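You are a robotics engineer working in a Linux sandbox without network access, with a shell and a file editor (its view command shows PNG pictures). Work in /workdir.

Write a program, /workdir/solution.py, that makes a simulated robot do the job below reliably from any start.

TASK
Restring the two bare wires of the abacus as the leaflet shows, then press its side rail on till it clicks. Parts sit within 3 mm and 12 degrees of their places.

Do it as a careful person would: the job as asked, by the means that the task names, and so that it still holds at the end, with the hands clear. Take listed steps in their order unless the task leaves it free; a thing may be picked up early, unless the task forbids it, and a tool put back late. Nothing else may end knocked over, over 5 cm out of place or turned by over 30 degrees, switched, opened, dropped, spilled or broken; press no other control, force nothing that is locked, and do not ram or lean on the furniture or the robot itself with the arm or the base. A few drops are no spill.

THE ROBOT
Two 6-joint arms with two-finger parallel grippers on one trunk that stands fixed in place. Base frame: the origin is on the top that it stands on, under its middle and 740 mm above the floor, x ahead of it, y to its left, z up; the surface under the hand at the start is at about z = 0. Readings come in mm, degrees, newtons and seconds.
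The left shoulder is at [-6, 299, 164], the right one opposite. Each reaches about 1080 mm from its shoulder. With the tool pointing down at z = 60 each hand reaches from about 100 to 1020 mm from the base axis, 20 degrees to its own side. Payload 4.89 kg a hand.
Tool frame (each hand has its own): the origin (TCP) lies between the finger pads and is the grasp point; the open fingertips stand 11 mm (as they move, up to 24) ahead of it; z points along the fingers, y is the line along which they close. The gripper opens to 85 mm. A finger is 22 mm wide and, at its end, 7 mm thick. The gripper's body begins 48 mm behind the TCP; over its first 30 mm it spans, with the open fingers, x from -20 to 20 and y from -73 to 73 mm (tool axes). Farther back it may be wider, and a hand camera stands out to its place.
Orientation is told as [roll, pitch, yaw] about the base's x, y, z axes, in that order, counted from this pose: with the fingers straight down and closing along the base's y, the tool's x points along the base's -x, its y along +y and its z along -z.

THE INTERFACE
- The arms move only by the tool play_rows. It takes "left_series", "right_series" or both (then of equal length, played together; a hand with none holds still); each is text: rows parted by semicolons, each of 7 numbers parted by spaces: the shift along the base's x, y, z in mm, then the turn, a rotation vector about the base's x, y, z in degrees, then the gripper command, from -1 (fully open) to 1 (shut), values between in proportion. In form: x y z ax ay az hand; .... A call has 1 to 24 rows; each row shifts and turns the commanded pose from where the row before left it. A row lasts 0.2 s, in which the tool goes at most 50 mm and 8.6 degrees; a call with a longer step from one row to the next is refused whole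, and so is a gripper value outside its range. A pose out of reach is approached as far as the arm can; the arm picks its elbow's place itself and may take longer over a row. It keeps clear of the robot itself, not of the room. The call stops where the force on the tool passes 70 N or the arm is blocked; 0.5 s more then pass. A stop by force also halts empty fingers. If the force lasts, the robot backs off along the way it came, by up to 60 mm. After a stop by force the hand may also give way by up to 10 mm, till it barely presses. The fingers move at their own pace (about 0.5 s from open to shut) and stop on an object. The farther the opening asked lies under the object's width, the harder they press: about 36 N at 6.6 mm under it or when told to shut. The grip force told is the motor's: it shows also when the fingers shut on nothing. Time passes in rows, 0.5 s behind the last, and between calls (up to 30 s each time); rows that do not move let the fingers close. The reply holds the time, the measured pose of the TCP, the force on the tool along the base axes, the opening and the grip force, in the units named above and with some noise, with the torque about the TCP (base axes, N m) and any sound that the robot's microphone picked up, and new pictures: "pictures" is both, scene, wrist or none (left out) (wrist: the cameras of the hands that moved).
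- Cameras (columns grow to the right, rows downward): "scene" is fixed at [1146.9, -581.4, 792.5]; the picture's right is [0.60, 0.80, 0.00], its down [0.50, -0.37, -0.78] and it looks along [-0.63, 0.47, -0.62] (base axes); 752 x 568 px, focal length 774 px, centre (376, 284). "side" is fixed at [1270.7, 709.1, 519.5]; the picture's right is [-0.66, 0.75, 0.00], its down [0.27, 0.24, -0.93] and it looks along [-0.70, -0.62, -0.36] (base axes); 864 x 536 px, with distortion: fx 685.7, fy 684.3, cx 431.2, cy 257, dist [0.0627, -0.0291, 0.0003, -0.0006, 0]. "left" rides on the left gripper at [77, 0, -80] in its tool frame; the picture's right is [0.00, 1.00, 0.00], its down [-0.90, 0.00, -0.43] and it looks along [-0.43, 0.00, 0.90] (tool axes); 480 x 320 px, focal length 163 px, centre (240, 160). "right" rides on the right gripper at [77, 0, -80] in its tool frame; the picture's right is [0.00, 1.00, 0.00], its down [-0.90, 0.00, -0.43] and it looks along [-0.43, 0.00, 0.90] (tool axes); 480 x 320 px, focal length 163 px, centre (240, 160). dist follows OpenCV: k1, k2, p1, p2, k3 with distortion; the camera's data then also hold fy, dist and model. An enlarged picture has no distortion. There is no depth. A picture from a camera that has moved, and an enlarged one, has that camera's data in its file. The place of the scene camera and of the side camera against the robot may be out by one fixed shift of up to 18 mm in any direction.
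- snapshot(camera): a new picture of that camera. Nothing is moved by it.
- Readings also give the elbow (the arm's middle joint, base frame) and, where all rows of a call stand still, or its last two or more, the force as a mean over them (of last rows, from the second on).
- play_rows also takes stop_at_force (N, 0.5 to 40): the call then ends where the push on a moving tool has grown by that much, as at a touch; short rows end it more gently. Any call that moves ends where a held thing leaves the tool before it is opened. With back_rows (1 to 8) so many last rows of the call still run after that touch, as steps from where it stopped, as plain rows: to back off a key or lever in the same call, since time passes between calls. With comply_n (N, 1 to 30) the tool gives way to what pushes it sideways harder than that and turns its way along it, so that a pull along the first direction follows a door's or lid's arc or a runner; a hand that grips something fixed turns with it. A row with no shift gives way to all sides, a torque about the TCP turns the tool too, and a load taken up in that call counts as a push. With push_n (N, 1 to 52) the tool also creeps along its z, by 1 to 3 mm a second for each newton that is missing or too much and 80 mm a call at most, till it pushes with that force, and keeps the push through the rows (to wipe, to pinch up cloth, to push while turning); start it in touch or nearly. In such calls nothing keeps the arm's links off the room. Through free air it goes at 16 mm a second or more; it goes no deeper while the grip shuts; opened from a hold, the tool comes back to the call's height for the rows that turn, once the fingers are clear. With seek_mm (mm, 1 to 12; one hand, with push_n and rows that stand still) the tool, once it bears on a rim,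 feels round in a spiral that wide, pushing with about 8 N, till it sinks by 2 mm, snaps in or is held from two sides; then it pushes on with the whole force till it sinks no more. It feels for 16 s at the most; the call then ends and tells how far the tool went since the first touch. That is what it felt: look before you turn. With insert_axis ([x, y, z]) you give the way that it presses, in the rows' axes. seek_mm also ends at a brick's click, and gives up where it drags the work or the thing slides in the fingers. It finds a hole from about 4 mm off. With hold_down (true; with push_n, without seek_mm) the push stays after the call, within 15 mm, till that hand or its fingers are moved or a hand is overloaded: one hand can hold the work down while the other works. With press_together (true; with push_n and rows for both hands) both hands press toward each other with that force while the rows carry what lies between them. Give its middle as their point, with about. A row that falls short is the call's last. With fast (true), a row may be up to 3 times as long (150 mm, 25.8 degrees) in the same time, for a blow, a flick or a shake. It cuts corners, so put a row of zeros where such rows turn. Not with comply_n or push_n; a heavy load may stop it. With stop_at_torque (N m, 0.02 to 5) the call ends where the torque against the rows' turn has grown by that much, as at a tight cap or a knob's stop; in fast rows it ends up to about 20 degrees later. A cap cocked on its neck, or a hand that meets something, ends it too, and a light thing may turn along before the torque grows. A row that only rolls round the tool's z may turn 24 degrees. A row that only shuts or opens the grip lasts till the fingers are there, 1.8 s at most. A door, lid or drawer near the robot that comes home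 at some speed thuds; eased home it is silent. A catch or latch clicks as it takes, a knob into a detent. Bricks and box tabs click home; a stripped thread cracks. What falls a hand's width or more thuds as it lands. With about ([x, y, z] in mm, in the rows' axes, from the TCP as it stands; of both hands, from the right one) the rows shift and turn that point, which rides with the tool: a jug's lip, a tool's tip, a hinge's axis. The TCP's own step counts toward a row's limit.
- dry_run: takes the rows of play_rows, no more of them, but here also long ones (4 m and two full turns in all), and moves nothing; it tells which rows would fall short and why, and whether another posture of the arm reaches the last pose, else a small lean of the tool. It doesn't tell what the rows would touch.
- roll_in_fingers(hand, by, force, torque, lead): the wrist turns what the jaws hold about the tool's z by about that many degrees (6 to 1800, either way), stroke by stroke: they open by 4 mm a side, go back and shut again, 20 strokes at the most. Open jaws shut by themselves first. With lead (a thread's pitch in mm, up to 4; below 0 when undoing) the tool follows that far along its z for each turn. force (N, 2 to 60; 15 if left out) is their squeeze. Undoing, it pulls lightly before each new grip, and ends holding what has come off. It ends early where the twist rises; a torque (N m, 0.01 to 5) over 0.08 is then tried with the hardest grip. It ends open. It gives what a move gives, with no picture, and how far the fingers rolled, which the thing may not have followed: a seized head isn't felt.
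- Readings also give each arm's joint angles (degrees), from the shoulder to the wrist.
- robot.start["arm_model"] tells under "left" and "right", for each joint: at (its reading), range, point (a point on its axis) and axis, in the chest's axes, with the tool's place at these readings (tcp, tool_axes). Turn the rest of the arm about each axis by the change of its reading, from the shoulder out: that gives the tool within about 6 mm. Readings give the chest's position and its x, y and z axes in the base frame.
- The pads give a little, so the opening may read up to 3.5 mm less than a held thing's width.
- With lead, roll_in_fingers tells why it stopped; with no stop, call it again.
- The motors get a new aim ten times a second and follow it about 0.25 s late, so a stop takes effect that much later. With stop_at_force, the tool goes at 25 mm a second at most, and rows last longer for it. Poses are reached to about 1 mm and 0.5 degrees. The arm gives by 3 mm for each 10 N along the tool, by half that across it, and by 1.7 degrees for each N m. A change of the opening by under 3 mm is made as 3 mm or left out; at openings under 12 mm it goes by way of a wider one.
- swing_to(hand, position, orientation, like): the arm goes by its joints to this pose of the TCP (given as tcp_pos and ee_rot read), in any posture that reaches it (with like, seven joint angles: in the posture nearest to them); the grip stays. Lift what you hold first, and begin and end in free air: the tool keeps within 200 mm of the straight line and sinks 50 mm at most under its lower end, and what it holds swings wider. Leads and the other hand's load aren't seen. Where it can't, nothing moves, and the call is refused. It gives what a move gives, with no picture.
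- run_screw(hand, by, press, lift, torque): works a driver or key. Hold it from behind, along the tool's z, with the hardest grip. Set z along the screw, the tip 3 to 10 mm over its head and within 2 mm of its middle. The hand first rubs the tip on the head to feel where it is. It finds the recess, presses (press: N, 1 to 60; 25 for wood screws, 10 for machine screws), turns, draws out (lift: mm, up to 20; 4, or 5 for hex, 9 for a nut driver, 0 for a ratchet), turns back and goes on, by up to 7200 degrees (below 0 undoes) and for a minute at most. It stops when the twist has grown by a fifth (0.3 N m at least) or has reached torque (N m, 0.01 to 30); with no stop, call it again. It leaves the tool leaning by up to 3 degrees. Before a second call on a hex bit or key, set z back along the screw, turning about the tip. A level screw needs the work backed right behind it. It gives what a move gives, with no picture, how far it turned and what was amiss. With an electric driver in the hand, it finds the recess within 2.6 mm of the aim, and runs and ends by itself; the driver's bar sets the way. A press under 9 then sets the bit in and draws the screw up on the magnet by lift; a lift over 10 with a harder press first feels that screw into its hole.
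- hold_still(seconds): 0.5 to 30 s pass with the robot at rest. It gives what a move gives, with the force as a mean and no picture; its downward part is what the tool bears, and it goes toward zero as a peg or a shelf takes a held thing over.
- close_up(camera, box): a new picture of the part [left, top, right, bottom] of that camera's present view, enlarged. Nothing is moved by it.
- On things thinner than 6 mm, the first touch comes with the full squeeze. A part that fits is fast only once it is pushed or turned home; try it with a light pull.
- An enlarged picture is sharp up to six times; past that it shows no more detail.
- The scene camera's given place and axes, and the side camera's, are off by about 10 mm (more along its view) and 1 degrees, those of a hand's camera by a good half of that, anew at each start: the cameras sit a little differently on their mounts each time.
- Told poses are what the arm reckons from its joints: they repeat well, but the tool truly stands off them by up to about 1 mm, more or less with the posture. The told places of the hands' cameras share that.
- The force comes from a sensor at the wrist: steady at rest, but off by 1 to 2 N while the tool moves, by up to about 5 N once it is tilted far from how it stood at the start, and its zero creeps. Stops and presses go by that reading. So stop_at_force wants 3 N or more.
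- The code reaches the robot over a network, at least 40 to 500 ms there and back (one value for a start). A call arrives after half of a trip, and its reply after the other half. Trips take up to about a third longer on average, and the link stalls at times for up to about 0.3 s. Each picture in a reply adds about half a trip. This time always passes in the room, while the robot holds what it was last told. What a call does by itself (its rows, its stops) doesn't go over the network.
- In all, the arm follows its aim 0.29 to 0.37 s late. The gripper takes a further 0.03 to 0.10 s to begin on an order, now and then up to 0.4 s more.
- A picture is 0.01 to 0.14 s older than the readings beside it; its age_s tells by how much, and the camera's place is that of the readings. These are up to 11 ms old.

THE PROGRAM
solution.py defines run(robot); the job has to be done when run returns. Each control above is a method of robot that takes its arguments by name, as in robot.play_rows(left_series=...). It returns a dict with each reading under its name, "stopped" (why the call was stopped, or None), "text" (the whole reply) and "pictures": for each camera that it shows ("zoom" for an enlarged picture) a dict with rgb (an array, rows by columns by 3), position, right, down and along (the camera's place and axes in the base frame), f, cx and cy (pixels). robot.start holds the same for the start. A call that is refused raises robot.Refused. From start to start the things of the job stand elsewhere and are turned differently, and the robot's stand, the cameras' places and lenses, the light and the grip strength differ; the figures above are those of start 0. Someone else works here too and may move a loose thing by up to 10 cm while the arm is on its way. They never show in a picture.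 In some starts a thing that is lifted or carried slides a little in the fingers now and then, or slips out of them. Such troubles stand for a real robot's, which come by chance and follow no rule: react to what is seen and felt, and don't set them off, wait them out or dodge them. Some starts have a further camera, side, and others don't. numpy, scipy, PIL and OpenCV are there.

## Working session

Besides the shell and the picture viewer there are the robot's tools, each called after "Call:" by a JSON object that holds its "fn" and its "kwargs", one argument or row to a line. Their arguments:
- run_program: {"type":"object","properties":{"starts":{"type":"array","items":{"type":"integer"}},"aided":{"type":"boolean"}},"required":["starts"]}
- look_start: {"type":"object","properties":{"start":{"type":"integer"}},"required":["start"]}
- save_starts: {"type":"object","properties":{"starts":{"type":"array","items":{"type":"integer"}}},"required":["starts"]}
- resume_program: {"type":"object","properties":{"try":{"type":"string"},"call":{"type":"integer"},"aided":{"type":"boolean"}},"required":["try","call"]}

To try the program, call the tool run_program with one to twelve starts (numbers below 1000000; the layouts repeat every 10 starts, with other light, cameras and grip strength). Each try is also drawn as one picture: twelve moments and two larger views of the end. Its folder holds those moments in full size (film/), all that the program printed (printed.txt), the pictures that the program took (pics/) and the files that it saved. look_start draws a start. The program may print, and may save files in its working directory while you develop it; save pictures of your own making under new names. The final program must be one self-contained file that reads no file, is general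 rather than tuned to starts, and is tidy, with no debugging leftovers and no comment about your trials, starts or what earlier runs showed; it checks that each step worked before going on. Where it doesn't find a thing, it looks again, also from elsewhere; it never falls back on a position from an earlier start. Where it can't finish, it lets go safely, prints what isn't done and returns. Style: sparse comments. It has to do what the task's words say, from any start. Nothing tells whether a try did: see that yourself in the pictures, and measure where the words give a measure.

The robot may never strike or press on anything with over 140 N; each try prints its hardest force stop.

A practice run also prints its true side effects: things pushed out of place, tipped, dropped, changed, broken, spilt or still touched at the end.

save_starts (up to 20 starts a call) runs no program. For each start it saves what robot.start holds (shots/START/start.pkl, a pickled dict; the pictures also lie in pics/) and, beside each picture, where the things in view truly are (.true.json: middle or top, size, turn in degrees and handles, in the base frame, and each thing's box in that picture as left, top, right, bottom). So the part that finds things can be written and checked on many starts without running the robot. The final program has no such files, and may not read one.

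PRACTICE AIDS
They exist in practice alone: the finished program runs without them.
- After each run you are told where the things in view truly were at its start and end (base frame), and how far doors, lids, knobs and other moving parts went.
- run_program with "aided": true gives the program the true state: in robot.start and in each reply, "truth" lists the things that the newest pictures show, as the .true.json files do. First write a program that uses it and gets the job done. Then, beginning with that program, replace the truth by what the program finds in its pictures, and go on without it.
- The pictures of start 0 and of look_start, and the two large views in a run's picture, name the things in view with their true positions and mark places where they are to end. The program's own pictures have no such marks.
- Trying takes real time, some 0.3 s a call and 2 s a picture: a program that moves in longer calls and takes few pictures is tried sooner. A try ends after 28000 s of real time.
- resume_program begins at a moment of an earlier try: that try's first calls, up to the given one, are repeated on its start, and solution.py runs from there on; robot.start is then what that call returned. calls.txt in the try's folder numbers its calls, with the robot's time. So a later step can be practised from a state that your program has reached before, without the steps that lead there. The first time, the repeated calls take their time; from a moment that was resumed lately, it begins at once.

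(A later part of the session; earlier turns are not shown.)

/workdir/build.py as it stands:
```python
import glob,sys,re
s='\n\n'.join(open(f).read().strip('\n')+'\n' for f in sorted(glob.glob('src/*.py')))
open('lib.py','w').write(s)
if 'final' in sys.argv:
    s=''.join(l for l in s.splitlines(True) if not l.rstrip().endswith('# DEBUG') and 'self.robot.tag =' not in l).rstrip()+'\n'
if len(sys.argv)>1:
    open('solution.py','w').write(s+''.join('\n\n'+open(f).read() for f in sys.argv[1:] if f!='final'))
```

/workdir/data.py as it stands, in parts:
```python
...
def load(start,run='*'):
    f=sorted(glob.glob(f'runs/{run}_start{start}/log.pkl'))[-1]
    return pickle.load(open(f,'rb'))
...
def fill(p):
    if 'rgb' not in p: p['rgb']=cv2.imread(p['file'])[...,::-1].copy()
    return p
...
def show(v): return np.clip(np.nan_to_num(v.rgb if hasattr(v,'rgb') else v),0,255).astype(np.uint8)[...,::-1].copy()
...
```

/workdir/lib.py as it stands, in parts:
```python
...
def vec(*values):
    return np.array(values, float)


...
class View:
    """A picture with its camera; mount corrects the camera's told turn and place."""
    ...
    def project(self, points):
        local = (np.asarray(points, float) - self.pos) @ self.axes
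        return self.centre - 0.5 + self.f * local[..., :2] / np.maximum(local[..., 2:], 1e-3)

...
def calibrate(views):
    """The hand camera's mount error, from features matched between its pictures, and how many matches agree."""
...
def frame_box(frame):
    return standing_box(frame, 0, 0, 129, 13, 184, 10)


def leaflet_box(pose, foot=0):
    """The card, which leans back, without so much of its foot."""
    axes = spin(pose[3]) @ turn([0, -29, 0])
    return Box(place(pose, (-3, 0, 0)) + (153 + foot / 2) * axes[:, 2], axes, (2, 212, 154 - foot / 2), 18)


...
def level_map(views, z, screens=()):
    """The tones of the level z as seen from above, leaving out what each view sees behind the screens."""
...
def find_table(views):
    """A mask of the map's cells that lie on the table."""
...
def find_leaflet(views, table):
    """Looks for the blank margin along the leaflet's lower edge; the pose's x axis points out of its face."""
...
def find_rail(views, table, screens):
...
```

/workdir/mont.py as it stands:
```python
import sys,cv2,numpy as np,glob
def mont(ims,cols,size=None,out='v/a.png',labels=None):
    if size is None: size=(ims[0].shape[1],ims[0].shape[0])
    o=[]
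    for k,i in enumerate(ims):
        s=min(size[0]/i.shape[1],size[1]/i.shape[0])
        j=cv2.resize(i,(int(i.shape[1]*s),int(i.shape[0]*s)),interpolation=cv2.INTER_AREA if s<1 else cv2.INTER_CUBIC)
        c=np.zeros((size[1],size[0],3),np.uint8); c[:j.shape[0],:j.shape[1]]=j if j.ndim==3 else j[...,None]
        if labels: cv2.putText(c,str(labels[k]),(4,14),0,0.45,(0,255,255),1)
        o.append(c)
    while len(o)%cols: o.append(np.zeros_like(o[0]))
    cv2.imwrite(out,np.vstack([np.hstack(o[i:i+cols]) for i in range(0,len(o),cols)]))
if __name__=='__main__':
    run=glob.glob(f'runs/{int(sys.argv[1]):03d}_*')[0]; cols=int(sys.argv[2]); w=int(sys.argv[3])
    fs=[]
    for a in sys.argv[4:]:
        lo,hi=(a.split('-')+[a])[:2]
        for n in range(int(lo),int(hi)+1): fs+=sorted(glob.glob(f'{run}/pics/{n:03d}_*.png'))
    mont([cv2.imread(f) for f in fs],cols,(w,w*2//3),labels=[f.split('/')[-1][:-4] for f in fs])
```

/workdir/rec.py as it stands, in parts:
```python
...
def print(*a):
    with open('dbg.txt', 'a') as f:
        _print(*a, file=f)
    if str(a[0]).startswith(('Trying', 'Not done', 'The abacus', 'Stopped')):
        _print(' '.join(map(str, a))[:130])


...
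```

Call:
{"fn": "run_program", "kwargs": {
  "starts": [120,121,122,123,124,125,126,127,128,129]
}}

```text
start 120: the program ran to its end; ended at 651 s after 377 calls; force stops 0; side effects: none; picture: runs/033_start120/film.png
truly, at the start (base frame, mm): light abacus bead middle [493.0, -136.0, 16.0], turned 90.0 degrees; light abacus bead middle [559.0, -138.0, 16.0], turned 90.0 degrees; light abacus bead middle [466.0, 360.0, 16.0], turned 53.0 degrees; light abacus bead middle [657.0, -265.0, 16.0], turned 150.0 degrees; dark abacus bead middle [494.0, -251.0, 16.0], turned 90.0 degrees; dark abacus bead middle [553.0, 284.0, 16.0], turned 90.0 degrees; light abacus bead middle [557.0, -194.0, 16.0], turned 90.0 degrees; light abacus bead middle [599.0, 11.0, 6.0], turned -5.0 degrees; light abacus bead middle [532.0, 240.0, 6.0], turned 113.0 degrees; light abacus bead middle [494.0, -194.0, 16.0], turned 90.0 degrees; light abacus bead middle [601.0, -228.0, 16.0], turned -33.0 degrees; dark abacus bead middle [589.0, 343.0, 16.0], turned 90.0 degrees; dark abacus bead middle [556.0, -253.0, 16.0], turned 90.0 degrees; light abacus bead middle [442.0, 312.0, 16.0], turned -67.0 degrees; abacus side rail middle [525.0, 419.0, 26.0], turned -180.0 degrees; open abacus frame middle [505.0, 80.0, 100.0], turned 90.0 degrees
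truly, at the end (base frame, mm): light abacus bead middle [505.0, 81.0, 48.0], turned 91.0 degrees; light abacus bead middle [505.0, 81.0, 60.0], turned 91.0 degrees; light abacus bead middle [505.0, 80.0, 131.0], turned 59.0 degrees; light abacus bead middle [504.0, 111.0, 36.0], turned 178.0 degrees; dark abacus bead middle [505.0, 80.0, 95.0], turned 92.0 degrees; dark abacus bead middle [504.0, 111.0, 60.0], turned 88.0 degrees; light abacus bead middle [505.0, 80.0, 107.0], turned 92.0 degrees; light abacus bead middle [505.0, 81.0, 143.0], turned -68.0 degrees; light abacus bead middle [505.0, 112.0, 72.0], turned -154.0 degrees; light abacus bead middle [505.0, 81.0, 36.0], turned 91.0 degrees; light abacus bead middle [506.0, 81.0, 72.0], turned -22.0 degrees; dark abacus bead middle [504.0, 112.0, 48.0], turned 88.0 degrees; dark abacus bead middle [505.0, 81.0, 84.0], turned 89.0 degrees; light abacus bead middle [505.0, 80.0, 119.0], turned -65.0 degrees; abacus side rail middle [505.0, 80.0, 182.0], turned 90.0 degrees; noodle machine crank middle [276.0, -644.0, 187.0], turned to 0.0 degrees (shut 0.0, open 360.0)
truly, parts that move: noodle machine crank turns from 0 (shut) to 360 (open) degrees: 0 at the start, 0 to 0 on the way, 0 at the end
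The abacus is strung and its rail is on.

start 121: the program ran to its end; ended at 621 s after 413 calls; force stops 0; side effects: none; picture: runs/033_start121/film.png
truly, at the start (base frame, mm): light abacus bead middle [493.0, -136.0, 16.0], turned 90.0 degrees; light abacus bead middle [559.0, -138.0, 16.0], turned 90.0 degrees; light abacus bead middle [467.0, 336.0, 16.0], turned -73.0 degrees; light abacus bead middle [656.0, -369.0, 6.0], turned 69.0 degrees; dark abacus bead middle [494.0, -252.0, 16.0], turned 90.0 degrees; dark abacus bead middle [496.0, 242.0, 6.0], turned 170.0 degrees; light abacus bead middle [557.0, -194.0, 16.0], turned 90.0 degrees; light abacus bead middle [429.0, -182.0, 16.0], turned 16.0 degrees; light abacus bead middle [486.0, 285.0, 16.0], turned 90.0 degrees; light abacus bead middle [494.0, -194.0, 16.0], turned 90.0 degrees; light abacus bead middle [624.0, -195.0, 16.0], turned 90.0 degrees; dark abacus bead middle [624.0, 404.0, 16.0], turned -97.0 degrees; dark abacus bead middle [556.0, -253.0, 16.0], turned 90.0 degrees; light abacus bead middle [669.0, 209.0, 6.0], turned 3.0 degrees; abacus side rail middle [506.0, 493.0, 17.0], turned 126.0 degrees; open abacus frame middle [505.0, 80.0, 100.0], turned 90.0 degrees
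truly, at the end (base frame, mm): light abacus bead middle [505.0, 80.0, 60.0], turned 92.0 degrees; light abacus bead middle [504.0, 80.0, 143.0], turned 89.0 degrees; light abacus bead middle [504.0, 80.0, 107.0], turned -65.0 degrees; light abacus bead middle [504.0, 110.0, 72.0], turned 69.0 degrees; dark abacus bead middle [505.0, 79.0, 84.0], turned 127.0 degrees; dark abacus bead middle [504.0, 110.0, 60.0], turned -104.0 degrees; light abacus bead middle [504.0, 110.0, 36.0], turned 90.0 degrees; light abacus bead middle [505.0, 79.0, 36.0], turned 26.0 degrees; light abacus bead middle [505.0, 80.0, 119.0], turned 110.0 degrees; light abacus bead middle [505.0, 80.0, 48.0], turned 92.0 degrees; light abacus bead middle [505.0, 80.0, 72.0], turned 91.0 degrees; dark abacus bead middle [504.0, 110.0, 48.0], turned -104.0 degrees; dark abacus bead middle [504.0, 79.0, 95.0], turned 95.0 degrees; light abacus bead middle [504.0, 80.0, 131.0], turned 4.0 degrees; abacus side rail middle [505.0, 80.0, 182.0], turned 90.0 degrees; noodle machine crank middle [276.0, -644.0, 187.0], turned to 0.0 degrees (shut 0.0, open 360.0)
truly, parts that move: noodle machine crank turns from 0 (shut) to 360 (open) degrees: 0 at the start, 0 to 0 on the way, 0 at the end
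Trying again: a bead is not where it was
The abacus is strung and its rail is on.

start 122: the program ran to its end; ended at 564 s after 388 calls; force stops 0; side effects: none; picture: runs/033_start122/film.png
truly, at the start (base frame, mm): light abacus bead middle [493.0, -336.0, 16.0], turned 90.0 degrees; light abacus bead middle [559.0, -338.0, 16.0], turned 90.0 degrees; light abacus bead middle [488.0, 152.0, 16.0], turned -107.0 degrees; light abacus bead middle [701.0, -325.0, 6.0], turned 109.0 degrees; dark abacus bead middle [494.0, -451.0, 16.0], turned 90.0 degrees; dark abacus bead middle [598.0, 41.0, 6.0], turned -8.0 degrees; light abacus bead middle [557.0, -394.0, 16.0], turned 90.0 degrees; light abacus bead middle [626.0, -335.0, 16.0], turned 90.0 degrees; light abacus bead middle [486.0, 85.0, 16.0], turned 90.0 degrees; light abacus bead middle [582.0, -441.0, 16.0], turned -79.0 degrees; light abacus bead middle [624.0, -442.0, 16.0], turned -8.0 degrees; dark abacus bead middle [590.0, 143.0, 16.0], turned 90.0 degrees; dark abacus bead middle [536.0, -437.0, 16.0], turned -119.0 degrees; light abacus bead middle [412.0, 304.0, 6.0], turned -119.0 degrees; abacus side rail middle [525.0, 219.0, 26.0], turned -180.0 degrees; open abacus frame middle [505.0, -120.0, 100.0], turned 90.0 degrees
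truly, at the end (base frame, mm): light abacus bead middle [506.0, -119.0, 48.0], turned 91.0 degrees; light abacus bead middle [505.0, -119.0, 72.0], turned 91.0 degrees; light abacus bead middle [506.0, -120.0, 143.0], turned -107.0 degrees; light abacus bead middle [505.0, -119.0, 131.0], turned 107.0 degrees; dark abacus bead middle [506.0, -120.0, 84.0], turned 92.0 degrees; dark abacus bead middle [505.0, -89.0, 60.0], turned -111.0 degrees; light abacus bead middle [505.0, -120.0, 60.0], turned 91.0 degrees; light abacus bead middle [505.0, -121.0, 119.0], turned 91.0 degrees; light abacus bead middle [505.0, -89.0, 36.0], turned 110.0 degrees; light abacus bead middle [505.0, -120.0, 36.0], turned -62.0 degrees; light abacus bead middle [505.0, -120.0, 107.0], turned -17.0 degrees; dark abacus bead middle [504.0, -89.0, 48.0], turned 89.0 degrees; dark abacus bead middle [505.0, -120.0, 95.0], turned -99.0 degrees; light abacus bead middle [505.0, -89.0, 72.0], turned -121.0 degrees; abacus side rail middle [505.0, -120.0, 182.0], turned -90.0 degrees
The abacus is strung and its rail is on.

start 123: the program ran to its end; ended at 1087 s after 725 calls; force stops 0; side effects: none; picture: runs/033_start123/film.png
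truly, at the start (base frame, mm): light abacus bead middle [493.0, -336.0, 16.0], turned 90.0 degrees; light abacus bead middle [559.0, -338.0, 16.0], turned 90.0 degrees; light abacus bead middle [485.0, 172.0, 16.0], turned -99.0 degrees; light abacus bead middle [440.0, -541.0, 6.0], turned 65.0 degrees; dark abacus bead middle [494.0, -452.0, 16.0], turned 90.0 degrees; dark abacus bead middle [599.0, 56.0, 16.0], turned -89.0 degrees; light abacus bead middle [557.0, -394.0, 16.0], turned 90.0 degrees; light abacus bead middle [619.0, -199.0, 6.0], turned -51.0 degrees; light abacus bead middle [486.0, 85.0, 16.0], turned 90.0 degrees; light abacus bead middle [494.0, -394.0, 16.0], turned 90.0 degrees; light abacus bead middle [624.0, -395.0, 16.0], turned 90.0 degrees; dark abacus bead middle [610.0, 102.0, 16.0], turned 132.0 degrees; dark abacus bead middle [556.0, -453.0, 16.0], turned 90.0 degrees; light abacus bead middle [677.0, 154.0, 11.0], turned -84.0 degrees; abacus side rail middle [544.0, 303.0, 12.0], turned 163.0 degrees; open abacus frame middle [505.0, -120.0, 100.0], turned 90.0 degrees
truly, at the end (base frame, mm): light abacus bead middle [504.0, -120.0, 48.0], turned 89.0 degrees; light abacus bead middle [505.0, -120.0, 60.0], turned 88.0 degrees; light abacus bead middle [505.0, -89.0, 36.0], turned -104.0 degrees; light abacus bead middle [504.0, -120.0, 107.0], turned 73.0 degrees; dark abacus bead middle [504.0, -120.0, 84.0], turned 92.0 degrees; dark abacus bead middle [506.0, -89.0, 48.0], turned -85.0 degrees; light abacus bead middle [505.0, -120.0, 72.0], turned 88.0 degrees; light abacus bead middle [505.0, -121.0, 143.0], turned -92.0 degrees; light abacus bead middle [505.0, -120.0, 131.0], turned 113.0 degrees; light abacus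 bead middle [505.0, -120.0, 36.0], turned 90.0 degrees; light abacus bead middle [505.0, -120.0, 119.0], turned 88.0 degrees; dark abacus bead middle [505.0, -89.0, 60.0], turned 127.0 degrees; dark abacus bead middle [505.0, -120.0, 95.0], turned 116.0 degrees; light abacus bead middle [505.0, -89.0, 72.0], turned -104.0 degrees; abacus side rail middle [600.0, -128.0, 8.0], turned 90.0 degrees
Trying again: the rail sits askew in the fingers
Trying again: the rail sits askew in the fingers
Trying again: the rail is not to be seen
Trying again: the rail is not to be seen
Trying again: the rail is not to be seen
Trying again: the rail is not to be seen
Trying again: the rail is not to be seen
Trying again: the rail is not to be seen
Trying again: the rail is not to be seen
Trying again: the rail is not to be seen
Not done: laying the rail on; pressing the rail home

start 124: the program ran to its end; ended at 700 s after 420 calls; force stops 0; side effects: none; picture: runs/033_start124/film.png
truly, at the start (base frame, mm): light abacus bead middle [493.0, -336.0, 16.0], turned 90.0 degrees; light abacus bead middle [559.0, -338.0, 16.0], turned 90.0 degrees; light abacus bead middle [504.0, 122.0, 16.0], turned 155.0 degrees; light abacus bead middle [417.0, -522.0, 6.0], turned -131.0 degrees; dark abacus bead middle [472.0, -452.0, 16.0], turned 61.0 degrees; dark abacus bead middle [592.0, 59.0, 6.0], turned 107.0 degrees; light abacus bead middle [557.0, -394.0, 16.0], turned 90.0 degrees; light abacus bead middle [425.0, -186.0, 6.0], turned 152.0 degrees; light abacus bead middle [547.0, 69.0, 11.0], turned -56.0 degrees; light abacus bead middle [494.0, -394.0, 16.0], turned 90.0 degrees; light abacus bead middle [624.0, -395.0, 16.0], turned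 90.0 degrees; dark abacus bead middle [596.0, 159.0, 16.0], turned 86.0 degrees; dark abacus bead middle [556.0, -453.0, 16.0], turned 90.0 degrees; light abacus bead middle [680.0, -47.0, 6.0], turned 149.0 degrees; abacus side rail middle [631.0, 291.0, 16.0], turned 138.0 degrees; noodle machine crank middle [276.0, -844.0, 187.0], turned to 0.0 degrees (shut 0.0, open 360.0)
truly, at the end (base frame, mm): light abacus bead middle [505.0, -120.0, 48.0], turned 91.0 degrees; light abacus bead middle [505.0, -120.0, 72.0], turned 90.0 degrees; light abacus bead middle [504.0, -119.0, 131.0], turned 156.0 degrees; light abacus bead middle [505.0, -119.0, 60.0], turned 144.0 degrees; dark abacus bead middle [505.0, -120.0, 84.0], turned 71.0 degrees; dark abacus bead middle [504.0, -89.0, 60.0], turned 2.0 degrees; light abacus bead middle [505.0, -119.0, 107.0], turned 89.0 degrees; light abacus bead middle [505.0, -88.0, 72.0], turned 148.0 degrees; light abacus bead middle [505.0, -119.0, 143.0], turned 21.0 degrees; light abacus bead middle [505.0, -119.0, 36.0], turned 91.0 degrees; light abacus bead middle [505.0, -120.0, 119.0], turned 89.0 degrees; dark abacus bead middle [505.0, -88.0, 48.0], turned 86.0 degrees; dark abacus bead middle [505.0, -120.0, 95.0], turned 158.0 degrees; light abacus bead middle [504.0, -89.0, 36.0], turned -178.0 degrees; abacus side rail middle [505.0, -120.0, 182.0], turned 90.0 degrees
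truly, parts that move: noodle machine crank turns from 0 (shut) to 360 (open) degrees: 0 at the start, 0 to 0 on the way, 0 at the end
Trying again: a part slipped out of the fingers
The abacus is strung and its rail is on.

start 125: the program ran to its end; ended at 615 s after 398 calls; force stops 0; side effects: none; picture: runs/033_start125/film.png
truly, at the start (base frame, mm): light abacus bead middle [493.0, -136.0, 16.0], turned 90.0 degrees; light abacus bead middle [559.0, -138.0, 16.0], turned 90.0 degrees; light abacus bead middle [499.0, 352.0, 16.0], turned 139.0 degrees; light abacus bead middle [531.0, -370.0, 6.0], turned -85.0 degrees; dark abacus bead middle [472.0, -236.0, 16.0], turned -15.0 degrees; dark abacus bead middle [535.0, 259.0, 16.0], turned 73.0 degrees; light abacus bead middle [557.0, -194.0, 16.0], turned 90.0 degrees; light abacus bead middle [670.0, -2.0, 6.0], turned 150.0 degrees; light abacus bead middle [494.0, 285.0, 16.0], turned 92.0 degrees; light abacus bead middle [494.0, -194.0, 16.0], turned 90.0 degrees; light abacus bead middle [624.0, -195.0, 16.0], turned 90.0 degrees; dark abacus bead middle [596.0, 346.0, 16.0], turned 92.0 degrees; dark abacus bead middle [556.0, -253.0, 16.0], turned 90.0 degrees; light abacus bead middle [648.0, 529.0, 6.0], turned 12.0 degrees; abacus side rail middle [427.0, 379.0, 18.0], turned 84.0 degrees; open abacus frame middle [505.0, 80.0, 100.0], turned 90.0 degrees
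truly, at the end (base frame, mm): light abacus bead middle [505.0, 80.0, 48.0], turned 89.0 degrees; light abacus bead middle [505.0, 80.0, 60.0], turned 89.0 degrees; light abacus bead middle [505.0, 81.0, 119.0], turned 143.0 degrees; light abacus bead middle [505.0, 111.0, 36.0], turned -78.0 degrees; dark abacus bead middle [505.0, 80.0, 95.0], turned -29.0 degrees; dark abacus bead middle [505.0, 111.0, 60.0], turned 75.0 degrees; light abacus bead middle [505.0, 79.0, 107.0], turned 89.0 degrees; light abacus bead middle [505.0, 80.0, 143.0], turned 161.0 degrees; light abacus bead middle [505.0, 80.0, 131.0], turned 113.0 degrees; light abacus bead middle [505.0, 81.0, 36.0], turned 90.0 degrees; light abacus bead middle [505.0, 80.0, 72.0], turned 89.0 degrees; dark abacus bead middle [504.0, 112.0, 48.0], turned 92.0 degrees; dark abacus bead middle [505.0, 80.0, 84.0], turned 89.0 degrees; light abacus bead middle [505.0, 111.0, 72.0], turned -73.0 degrees; abacus side rail middle [505.0, 80.0, 182.0], turned 90.0 degrees; noodle machine crank middle [276.0, -644.0, 187.0], turned to 0.0 degrees (shut 0.0, open 360.0)
truly, parts that move: noodle machine crank turns from 0 (shut) to 360 (open) degrees: 0 at the start, 0 to 0 on the way, 0 at the end
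The abacus is strung and its rail is on.

start 126: the program ran to its end; ended at 832 s after 476 calls; force stops 0; side effects: none; picture: runs/033_start126/film.png
truly, at the start (base frame, mm): light abacus bead middle [493.0, -336.0, 16.0], turned 90.0 degrees; light abacus bead middle [559.0, -338.0, 16.0], turned 90.0 degrees; light abacus bead middle [485.0, 123.0, 16.0], turned -12.0 degrees; light abacus bead middle [703.0, -341.0, 6.0], turned -30.0 degrees; dark abacus bead middle [494.0, -451.0, 16.0], turned 90.0 degrees; dark abacus bead middle [581.0, 59.0, 6.0], turned 24.0 degrees; light abacus bead middle [557.0, -394.0, 16.0], turned 90.0 degrees; light abacus bead middle [432.0, -411.0, 16.0], turned 8.0 degrees; light abacus bead middle [493.0, 77.0, 16.0], turned 31.0 degrees; light abacus bead middle [494.0, -394.0, 16.0], turned 90.0 degrees; light abacus bead middle [624.0, -395.0, 16.0], turned 90.0 degrees; dark abacus bead middle [592.0, 161.0, 16.0], turned 91.0 degrees; dark abacus bead middle [567.0, -438.0, 16.0], turned 126.0 degrees; light abacus bead middle [430.0, 226.0, 16.0], turned 5.0 degrees; abacus side rail middle [576.0, 319.0, 15.0], turned 89.0 degrees; open abacus frame middle [505.0, -120.0, 100.0], turned 90.0 degrees
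truly, at the end (base frame, mm): light abacus bead middle [505.0, -119.0, 60.0], turned 86.0 degrees; light abacus bead middle [504.0, -119.0, 72.0], turned 89.0 degrees; light abacus bead middle [505.0, -119.0, 143.0], turned -17.0 degrees; light abacus bead middle [505.0, -119.0, 131.0], turned -20.0 degrees; dark abacus bead middle [504.0, -119.0, 84.0], turned 88.0 degrees; dark abacus bead middle [505.0, -88.0, 60.0], turned -74.0 degrees; light abacus bead middle [505.0, -119.0, 107.0], turned 97.0 degrees; light abacus bead middle [505.0, -119.0, 36.0], turned 17.0 degrees; light abacus bead middle [504.0, -89.0, 36.0], turned 67.0 degrees; light abacus bead middle [504.0, -119.0, 48.0], turned 88.0 degrees; light abacus bead middle [505.0, -119.0, 119.0], turned -110.0 degrees; dark abacus bead middle [505.0, -89.0, 48.0], turned 108.0 degrees; dark abacus bead middle [505.0, -119.0, 95.0], turned 110.0 degrees; light abacus bead middle [505.0, -89.0, 72.0], turned 11.0 degrees; abacus side rail middle [505.0, -119.0, 182.0], turned 90.0 degrees
Trying again: a bead is not where it was
Trying again: a part slipped out of the fingers
The abacus is strung and its rail is on.

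start 127: the program ran to its end; ended at 567 s after 358 calls; force stops 0; side effects: none; picture: runs/033_start127/film.png
truly, at the start (base frame, mm): light abacus bead middle [493.0, -336.0, 16.0], turned 90.0 degrees; light abacus bead middle [559.0, -338.0, 16.0], turned 90.0 degrees; light abacus bead middle [510.0, 126.0, 16.0], turned 10.0 degrees; light abacus bead middle [412.0, -420.0, 16.0], turned 81.0 degrees; dark abacus bead middle [494.0, -451.0, 16.0], turned 90.0 degrees; dark abacus bead middle [530.0, 62.0, 16.0], turned 55.0 degrees; light abacus bead middle [557.0, -394.0, 16.0], turned 90.0 degrees; light abacus bead middle [433.0, -365.0, 16.0], turned 7.0 degrees; light abacus bead middle [601.0, 38.0, 6.0], turned 140.0 degrees; light abacus bead middle [494.0, -394.0, 16.0], turned 90.0 degrees; light abacus bead middle [624.0, -395.0, 16.0], turned 90.0 degrees; dark abacus bead middle [610.0, 151.0, 16.0], turned -28.0 degrees; dark abacus bead middle [556.0, -453.0, 16.0], turned 90.0 degrees; light abacus bead middle [685.0, -96.0, 6.0], turned 180.0 degrees; abacus side rail middle [523.0, 234.0, 23.0], turned -163.0 degrees; open abacus frame middle [505.0, -120.0, 100.0], turned 90.0 degrees
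truly, at the end (base frame, mm): light abacus bead middle [506.0, -121.0, 36.0], turned 89.0 degrees; light abacus bead middle [505.0, -120.0, 119.0], turned 91.0 degrees; light abacus bead middle [504.0, -90.0, 36.0], turned 24.0 degrees; light abacus bead middle [505.0, -121.0, 48.0], turned 67.0 degrees; dark abacus bead middle [505.0, -121.0, 95.0], turned 91.0 degrees; dark abacus bead middle [505.0, -90.0, 60.0], turned 18.0 degrees; light abacus bead middle [505.0, -121.0, 107.0], turned 91.0 degrees; light abacus bead middle [505.0, -120.0, 60.0], turned 17.0 degrees; light abacus bead middle [505.0, -89.0, 72.0], turned 57.0 degrees; light abacus bead middle [504.0, -121.0, 72.0], turned 91.0 degrees; light abacus bead middle [504.0, -120.0, 131.0], turned 89.0 degrees; dark abacus bead middle [505.0, -90.0, 48.0], turned -33.0 degrees; dark abacus bead middle [504.0, -121.0, 84.0], turned 91.0 degrees; light abacus bead middle [505.0, -121.0, 143.0], turned 179.0 degrees; abacus side rail middle [505.0, -120.0, 182.0], turned -90.0 degrees
The abacus is strung and its rail is on.

start 128: the program ran to its end; ended at 658 s after 427 calls; force stops 0; side effects: none; picture: runs/033_start128/film.png
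truly, at the start (base frame, mm): light abacus bead middle [493.0, -86.0, 16.0], turned 90.0 degrees; light abacus bead middle [559.0, -88.0, 16.0], turned 90.0 degrees; light abacus bead middle [514.0, 411.0, 16.0], turned -100.0 degrees; light abacus bead middle [391.0, -281.0, 6.0], turned -22.0 degrees; dark abacus bead middle [474.0, -187.0, 16.0], turned 34.0 degrees; dark abacus bead middle [590.0, 329.0, 16.0], turned -81.0 degrees; light abacus bead middle [557.0, -144.0, 16.0], turned 90.0 degrees; light abacus bead middle [664.0, 2.0, 6.0], turned 123.0 degrees; light abacus bead middle [486.0, 335.0, 16.0], turned 90.0 degrees; light abacus bead middle [494.0, -144.0, 16.0], turned 90.0 degrees; light abacus bead middle [624.0, -145.0, 16.0], turned 90.0 degrees; dark abacus bead middle [589.0, 393.0, 16.0], turned 90.0 degrees; dark abacus bead middle [556.0, -203.0, 16.0], turned 90.0 degrees; light abacus bead middle [674.0, 425.0, 10.0], turned 110.0 degrees; abacus side rail middle [583.0, 547.0, 8.0], turned -177.0 degrees; open abacus frame middle [505.0, 130.0, 100.0], turned 90.0 degrees
truly, at the end (base frame, mm): light abacus bead middle [505.0, 160.0, 36.0], turned 121.0 degrees; light abacus bead middle [505.0, 130.0, 72.0], turned 91.0 degrees; light abacus bead middle [505.0, 130.0, 36.0], turned -111.0 degrees; light abacus bead middle [505.0, 130.0, 131.0], turned -23.0 degrees; dark abacus bead middle [505.0, 160.0, 48.0], turned 26.0 degrees; dark abacus bead middle [506.0, 130.0, 84.0], turned -74.0 degrees; light abacus bead middle [504.0, 129.0, 119.0], turned 90.0 degrees; light abacus bead middle [505.0, 129.0, 107.0], turned 111.0 degrees; light abacus bead middle [505.0, 130.0, 48.0], turned 111.0 degrees; light abacus bead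 middle [505.0, 130.0, 60.0], turned 91.0 degrees; light abacus bead middle [504.0, 129.0, 143.0], turned 90.0 degrees; dark abacus bead middle [505.0, 130.0, 95.0], turned 91.0 degrees; dark abacus bead middle [505.0, 161.0, 60.0], turned 88.0 degrees; light abacus bead middle [505.0, 161.0, 72.0], turned -160.0 degrees; abacus side rail middle [505.0, 130.0, 182.0], turned -90.0 degrees; noodle machine crank middle [276.0, -594.0, 187.0], turned to 0.0 degrees (shut 0.0, open 360.0)
truly, parts that move: noodle machine crank turns from 0 (shut) to 360 (open) degrees: 0 at the start, 0 to 0 on the way, 0 at the end
Trying again: a part slipped out of the fingers
The abacus is strung and its rail is on.

start 129: the program ran to its end; ended at 656 s after 370 calls; force stops 0; side effects: none; picture: runs/033_start129/film.png
truly, at the start (base frame, mm): light abacus bead middle [493.0, -336.0, 16.0], turned 90.0 degrees; light abacus bead middle [559.0, -338.0, 16.0], turned 90.0 degrees; light abacus bead middle [473.0, 149.0, 16.0], turned 171.0 degrees; light abacus bead middle [664.0, -471.0, 16.0], turned -111.0 degrees; dark abacus bead middle [494.0, -451.0, 16.0], turned 90.0 degrees; dark abacus bead middle [600.0, 29.0, 6.0], turned -7.0 degrees; light abacus bead middle [557.0, -394.0, 16.0], turned 90.0 degrees; light abacus bead middle [634.0, -240.0, 6.0], turned 23.0 degrees; light abacus bead middle [557.0, 89.0, 16.0], turned 150.0 degrees; light abacus bead middle [494.0, -394.0, 16.0], turned 90.0 degrees; light abacus bead middle [624.0, -395.0, 16.0], turned 90.0 degrees; dark abacus bead middle [623.0, 155.0, 16.0], turned 78.0 degrees; dark abacus bead middle [556.0, -453.0, 16.0], turned 90.0 degrees; light abacus bead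 middle [702.0, 29.0, 6.0], turned 104.0 degrees; abacus side rail middle [509.0, 318.0, 17.0], turned -109.0 degrees; open abacus frame middle [505.0, -120.0, 100.0], turned 90.0 degrees
truly, at the end (base frame, mm): light abacus bead middle [505.0, -120.0, 36.0], turned 91.0 degrees; light abacus bead middle [505.0, -120.0, 72.0], turned 93.0 degrees; light abacus bead middle [506.0, -119.0, 143.0], turned 165.0 degrees; light abacus bead middle [506.0, -120.0, 131.0], turned -116.0 degrees; dark abacus bead middle [505.0, -120.0, 84.0], turned 93.0 degrees; dark abacus bead middle [505.0, -89.0, 48.0], turned 6.0 degrees; light abacus bead middle [506.0, -120.0, 60.0], turned 91.0 degrees; light abacus bead middle [506.0, -120.0, 119.0], turned 23.0 degrees; light abacus bead middle [505.0, -89.0, 36.0], turned 158.0 degrees; light abacus bead middle [506.0, -119.0, 48.0], turned 91.0 degrees; light abacus bead middle [505.0, -120.0, 107.0], turned 88.0 degrees; dark abacus bead middle [506.0, -89.0, 60.0], turned 56.0 degrees; dark abacus bead middle [506.0, -120.0, 95.0], turned 111.0 degrees; light abacus bead middle [505.0, -88.0, 72.0], turned 122.0 degrees; abacus side rail middle [505.0, -120.0, 182.0], turned -90.0 degrees
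The abacus is strung and its rail is on.
```

```bash
cd /workdir; cmp solution.py v/sol_033.py && echo same; ls runs/033_start123 runs/033_start123/film; ls runs/033_start123/pics | wc -l; awk '{print $4}' runs/033_start123/calls.txt | cut -c1 | tr -d '\n' | fold -w 100
```

```text
same
runs/033_start123:
calls.txt
film
film.png
pics
printed.txt
solution.py

runs/033_start123/film:
00_0s.png
01_66s.png
02_94s.png
03_133s.png
04_189s.png
05_262s.png
06_324s.png
07_449s.png
08_625s.png
09_869s.png
10_972s.png
11_1087s.png
664
ppccpccpccpccpccppccpccpccpccpccpcpcpcpcpcpcpcpppppccppppppppppcppcpcpppppccpppppcppcpcpppppccpppppc
ppcpcpppppccppppppppppcppcpcpppppccppppppppppcppcpcpppppccppppppppppcppcpcpppppccppppppcppcpcpppppcc
ppppppppppcppcpcpppppccppppppcppcpcpppppccpppppcppcpcpppppccppppppcppcpcpppppccpppppcppcpcpppppccppp
pppppppcppcppcpppppppppppppcpcpppppccpppppcpppcpcpcpcpcpccpccppcppppppppppccpccpccpccpccppccpccpccpc
cpccpccpccpccpccppcppppppppppccpccpccpccpccppccpccpccpccpccpccpccpccpccpccpccpccppccpccpccpccpccpccp
ccpccpccpccpccpccppccpccpccpccpccpccpccpccpccpccpccpccppccpccpccpccpccpccpccpccpccpccpccpccppccpccpc
cpccpccpccpccpccpccpccpccpccppccpccpccpccpccpccpccpccpccpccpccpccppccpccpccpccpccpccpccpccpccpccpccp
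ccppccpccpccpccpccpccpccp
```

View /workdir/runs/033_start123/film.png

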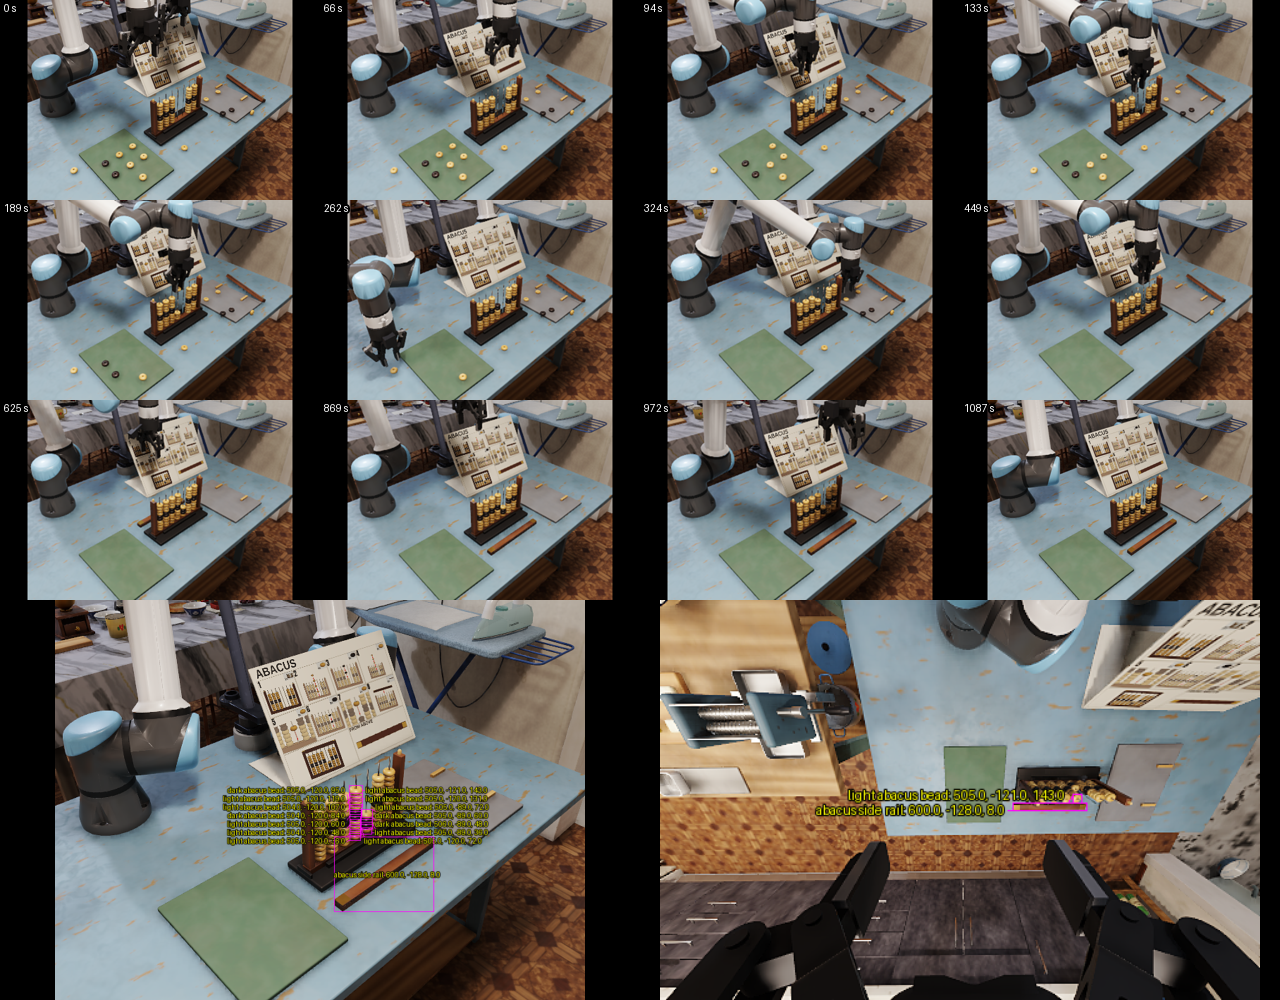

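```bash
cd /workdir && ls runs/033_start123/pics | tail -6; cat runs/033_start123/pics/$(ls runs/033_start123/pics | tail -2 | head -1); echo; cat sv.py; sed -n 325,375p runs/033_start123/calls.txt | tr '\n' ';'; echo;  sed -n 385,480p runs/033_start123/calls.txt | sed 's/_rows//; s/ose_up//' | tr '\n' ';'
```

```text
774_zoom.json
774_zoom.png
776_zoom.json
776_zoom.png
777_zoom.json
777_zoom.png
{"position": [393.8, -77.9, 477.6], "right": [1.0, 0.0086, 0.0009], "down": [0.0074, -0.9012, 0.4334], "along": [0.0046, -0.4334, -0.9012], "f": 915.0, "cx": -211.9, "cy": 898.2, "age_s": 0.122}
from data import *
from lib import *
RUNS=[('017',70),('018',71),('018',72),('018',83),('018',74),('018',75),('018',76),('018',77),('018',78),('018',79)]
def survey_views(run,s,k=0):
    L=rec(s,run,True); Z=[e for e in L if e[3]=='survey' and e[0]=='close_up']
    f=f'v/mount_{run}_{s}.pkl'
    if not os.path.exists(f):
        M={}
        for h in ('left','right'): M[h]=calibrate([View(fill(e[2]['pictures']['zoom'])) for e in Z[:16] if e[1]['camera']==h])[0]
        pickle.dump(M,open(f,'wb'))
    M=pickle.load(open(f,'rb'))
    return L,[View(fill(e[2]['pictures']['zoom']),M[e[1]['camera']]) for e in Z[16*k:16*k+16]]
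325 487.7 s play_rows;326 489.6 s play_rows;327 492.4 s play_rows;328 492.5 s close_up;329 494.4 s play_rows;330 494.5 s close_up;331 498.5 s play_rows;332 500.3 s play_rows;333 502.2 s play_rows;334 503.9 s play_rows;335 505.2 s play_rows;336 505.3 s close_up;337 505.5 s close_up;338 506.4 s play_rows;339 510.4 s play_rows;340 511.5 s play_rows;341 512.4 s play_rows;342 513.7 s play_rows;343 513.8 s close_up;344 515.2 s play_rows;345 518.5 s play_rows;346 521.8 s play_rows;347 521.9 s close_up;348 524.5 s play_rows;349 524.5 s close_up;350 528.9 s play_rows;351 529.0 s close_up;352 532.1 s play_rows;353 532.2 s close_up;354 533.6 s play_rows;355 533.6 s close_up;356 536.3 s play_rows;357 536.4 s close_up;358 536.5 s close_up;359 537.8 s play_rows;360 537.9 s close_up;361 538.0 s close_up;362 542.1 s play_rows;363 543.8 s play_rows;364 543.9 s close_up;365 547.1 s play_rows;366 548.2 s play_rows;367 550.8 s play_rows;368 555.3 s play_rows;369 557.6 s play_rows;370 560.7 s play_rows;371 561.6 s play_rows;372 562.7 s play_rows;373 564.4 s play_rows;374 567.5 s play_rows;375 567.6 s close_up;
385 574.6 s cl;386 576.6 s play;387 576.6 s cl;388 576.8 s cl;389 579.1 s play;390 583.5 s play;391 583.6 s cl;392 583.8 s cl;393 586.2 s play;394 586.3 s cl;395 586.4 s cl;396 588.6 s play;397 588.6 s cl;398 588.8 s cl;399 591.1 s play;400 591.2 s cl;401 591.3 s cl;402 593.3 s play;403 593.3 s cl;404 593.4 s cl;405 614.8 s play;406 614.9 s cl;407 615.0 s cl;408 617.2 s play;409 617.3 s cl;410 617.4 s cl;411 625.2 s play;412 625.3 s cl;413 625.4 s cl;414 628.2 s play;415 628.3 s cl;416 628.5 s cl;417 633.4 s play;418 635.1 s play;419 635.2 s cl;420 638.4 s play;421 639.5 s play;422 642.0 s play;423 644.9 s play;424 647.3 s play;425 650.6 s play;426 651.6 s play;427 652.7 s play;428 654.6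 s play;429 657.7 s play;430 657.8 s cl;431 657.9 s cl;432 659.5 s play;433 659.6 s cl;434 659.7 s cl;435 661.8 s play;436 661.9 s cl;437 662.0 s cl;438 664.6 s play;439 664.6 s cl;440 664.8 s cl;441 666.7 s play;442 666.8 s cl;443 666.9 s cl;444 669.5 s play;445 672.4 s play;446 672.5 s cl;447 672.6 s cl;448 674.2 s play;449 674.2 s cl;450 674.4 s cl;451 676.5 s play;452 676.6 s cl;453 676.7 s cl;454 679.3 s play;455 679.4 s cl;456 679.5 s cl;457 681.4 s play;458 681.5 s cl;459 681.6 s cl;460 703.3 s play;461 703.5 s cl;462 703.6 s cl;463 705.6 s play;464 705.6 s cl;465 705.8 s cl;466 711.3 s play;467 711.4 s cl;468 711.5 s cl;469 713.0 s play;470 713.1 s cl;471 713.2 s cl;472 715.4 s play;473 715.5 s cl;474 715.6 s cl;475 718.2 s play;476 718.2 s cl;477 718.4 s cl;478 720.3 s play;479 720.4 s cl;480 720.5 s cl;
```

```bash
cd /workdir && cat > cl.py <<'E'
# pictures of a clean run
from data import *
from lib import *
import json
def zooms(run,s):
    out=[]
    for f in sorted(glob.glob(f'runs/{run}_start{s}/pics/*_zoom.png'),key=lambda x:int(os.path.basename(x).split('_')[0])):
        p=json.load(open(f[:-3]+'json')); p['file']=f; out.append(p)
    return out
E
cat > t_123.py <<'E'
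from cl import *
Z=zooms('033',123); last=[fill(p) for p in Z[-20:]]
print([np.round(p['position']).tolist() for p in last[::2]])
V=[]
for part in (last[:10],last[10:]):
    own=[View(p) for p in part]; print(calibrate(own)); V+=own
pickle.dump(V,open('v/V123.pkl','wb'))
frame=vec(505,-120,0,90); table=find_table(V); leaflet,_=find_leaflet(V,table)
screens=[frame_box(frame),leaflet_box(leaflet,25)]
print(leaflet,find_rail(V,table,screens),find_rail(V,table,[]))
w=level_map(V,20,screens)[0]; w2=level_map(V,20)[0]
im=np.vstack([np.dstack([np.clip(x*200+40,0,255)]*2+[np.clip(x*200+40,0,255)*.7+70*table]) for x in (w,w2)]).astype(np.uint8)
cv2.imwrite('v/a.png',cv2.resize(im,None,fx=1.4,fy=1.4))
E
python3 build.py; python3 t_123.py
```

```text
[[397.0, 75.0, 435.0], [396.0, 248.0, 436.0], [452.0, 270.0, 410.0], [584.0, -112.0, 412.0], [453.0, -59.0, 411.0], [398.0, -75.0, 436.0], [396.0, -248.0, 437.0], [453.0, -269.0, 412.0], [615.0, -76.0, 478.0], [394.0, -78.0, 478.0]]
(array([-0.04,  0.42, -0.11,  6.83,  1.5 , 10.24]), 492)
(array([ -0.98,   0.61,   1.18, -10.23,  -7.54,   0.74]), 204)
[286.  124.    0.   -2.4] (array([602. , -96. ,   0. , -89.4]), np.float32(0.31609365)) (array([258., 230.,   0.,  87.]), np.float32(0.45821905))
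```

View /workdir/v/a.png

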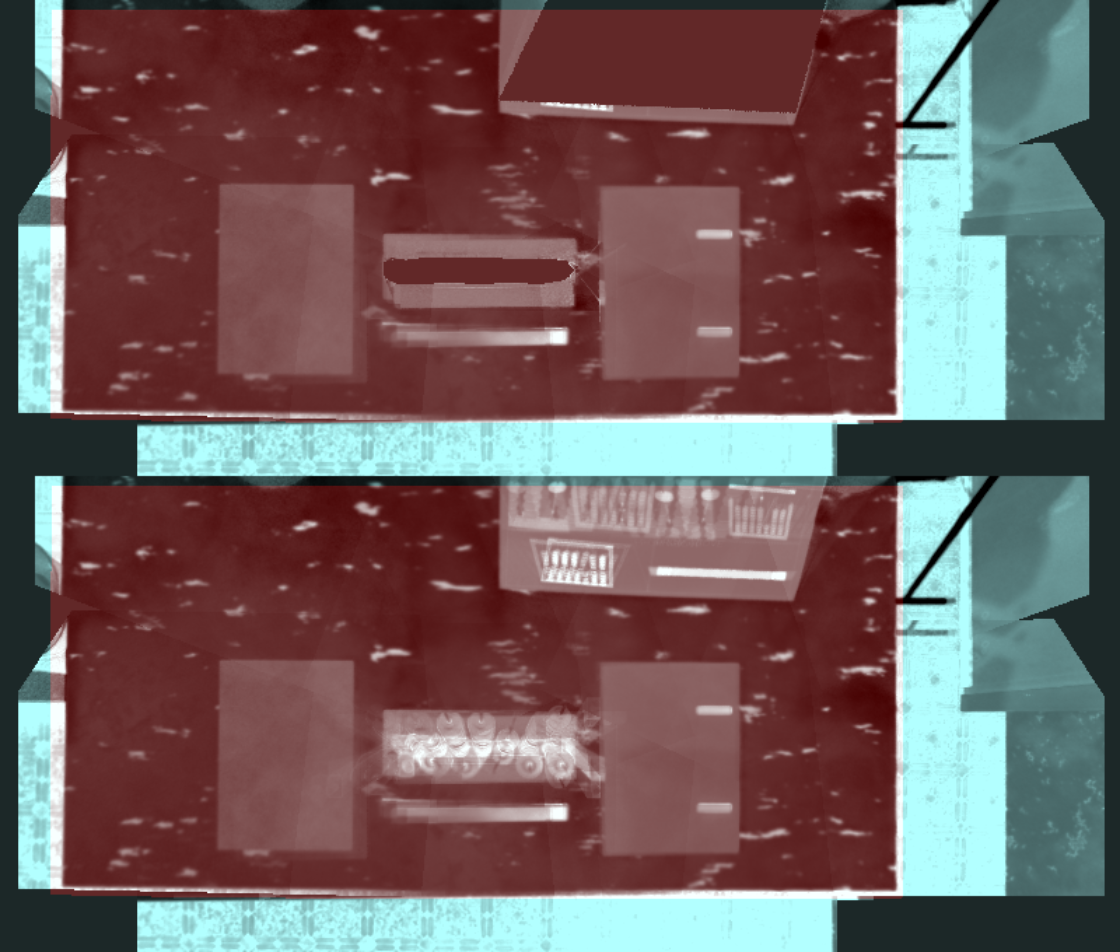

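```bash
cd /workdir && sed -i 's/Z\[-20:\]/Z[-24:-4]/' t_123.py && cat >> t_123.py <<'E'
ims=[]
for v in V:
    px=v.project(vec(600,-128,15))
    if -60<px[0]<v.rgb.shape[1]+60 and 0<px[1]<v.rgb.shape[0]: ims.append(cv2.resize(show(v),(480,320)))
ims=(ims+[np.zeros_like(ims[0])]*6)[:6]
cv2.imwrite('v/b.png',np.vstack([np.hstack(ims[:3]),np.hstack(ims[3:])]))
E
sed -i 's/for x in (w,w2)/for x in (w,)/' t_123.py; python3 t_123.py
```

```text
[[583.0, 111.0, 411.0], [452.0, 60.0, 410.0], [397.0, 75.0, 435.0], [396.0, 248.0, 436.0], [452.0, 270.0, 410.0], [584.0, -112.0, 412.0], [453.0, -59.0, 411.0], [398.0, -75.0, 436.0], [396.0, -248.0, 437.0], [453.0, -269.0, 412.0]]
(array([-0.08,  0.42, -0.12,  6.91,  0.54, 10.6 ]), 1389)
(array([ 0.13, -0.02,  0.53, -3.17,  1.31,  2.98]), 621)
[288.  126.    0.   -2.4] (array([ 598. , -120. ,    0. ,  -90.6]), np.float32(0.29586104)) (array([258., 234.,   0.,  87.]), np.float32(0.4554333))
```

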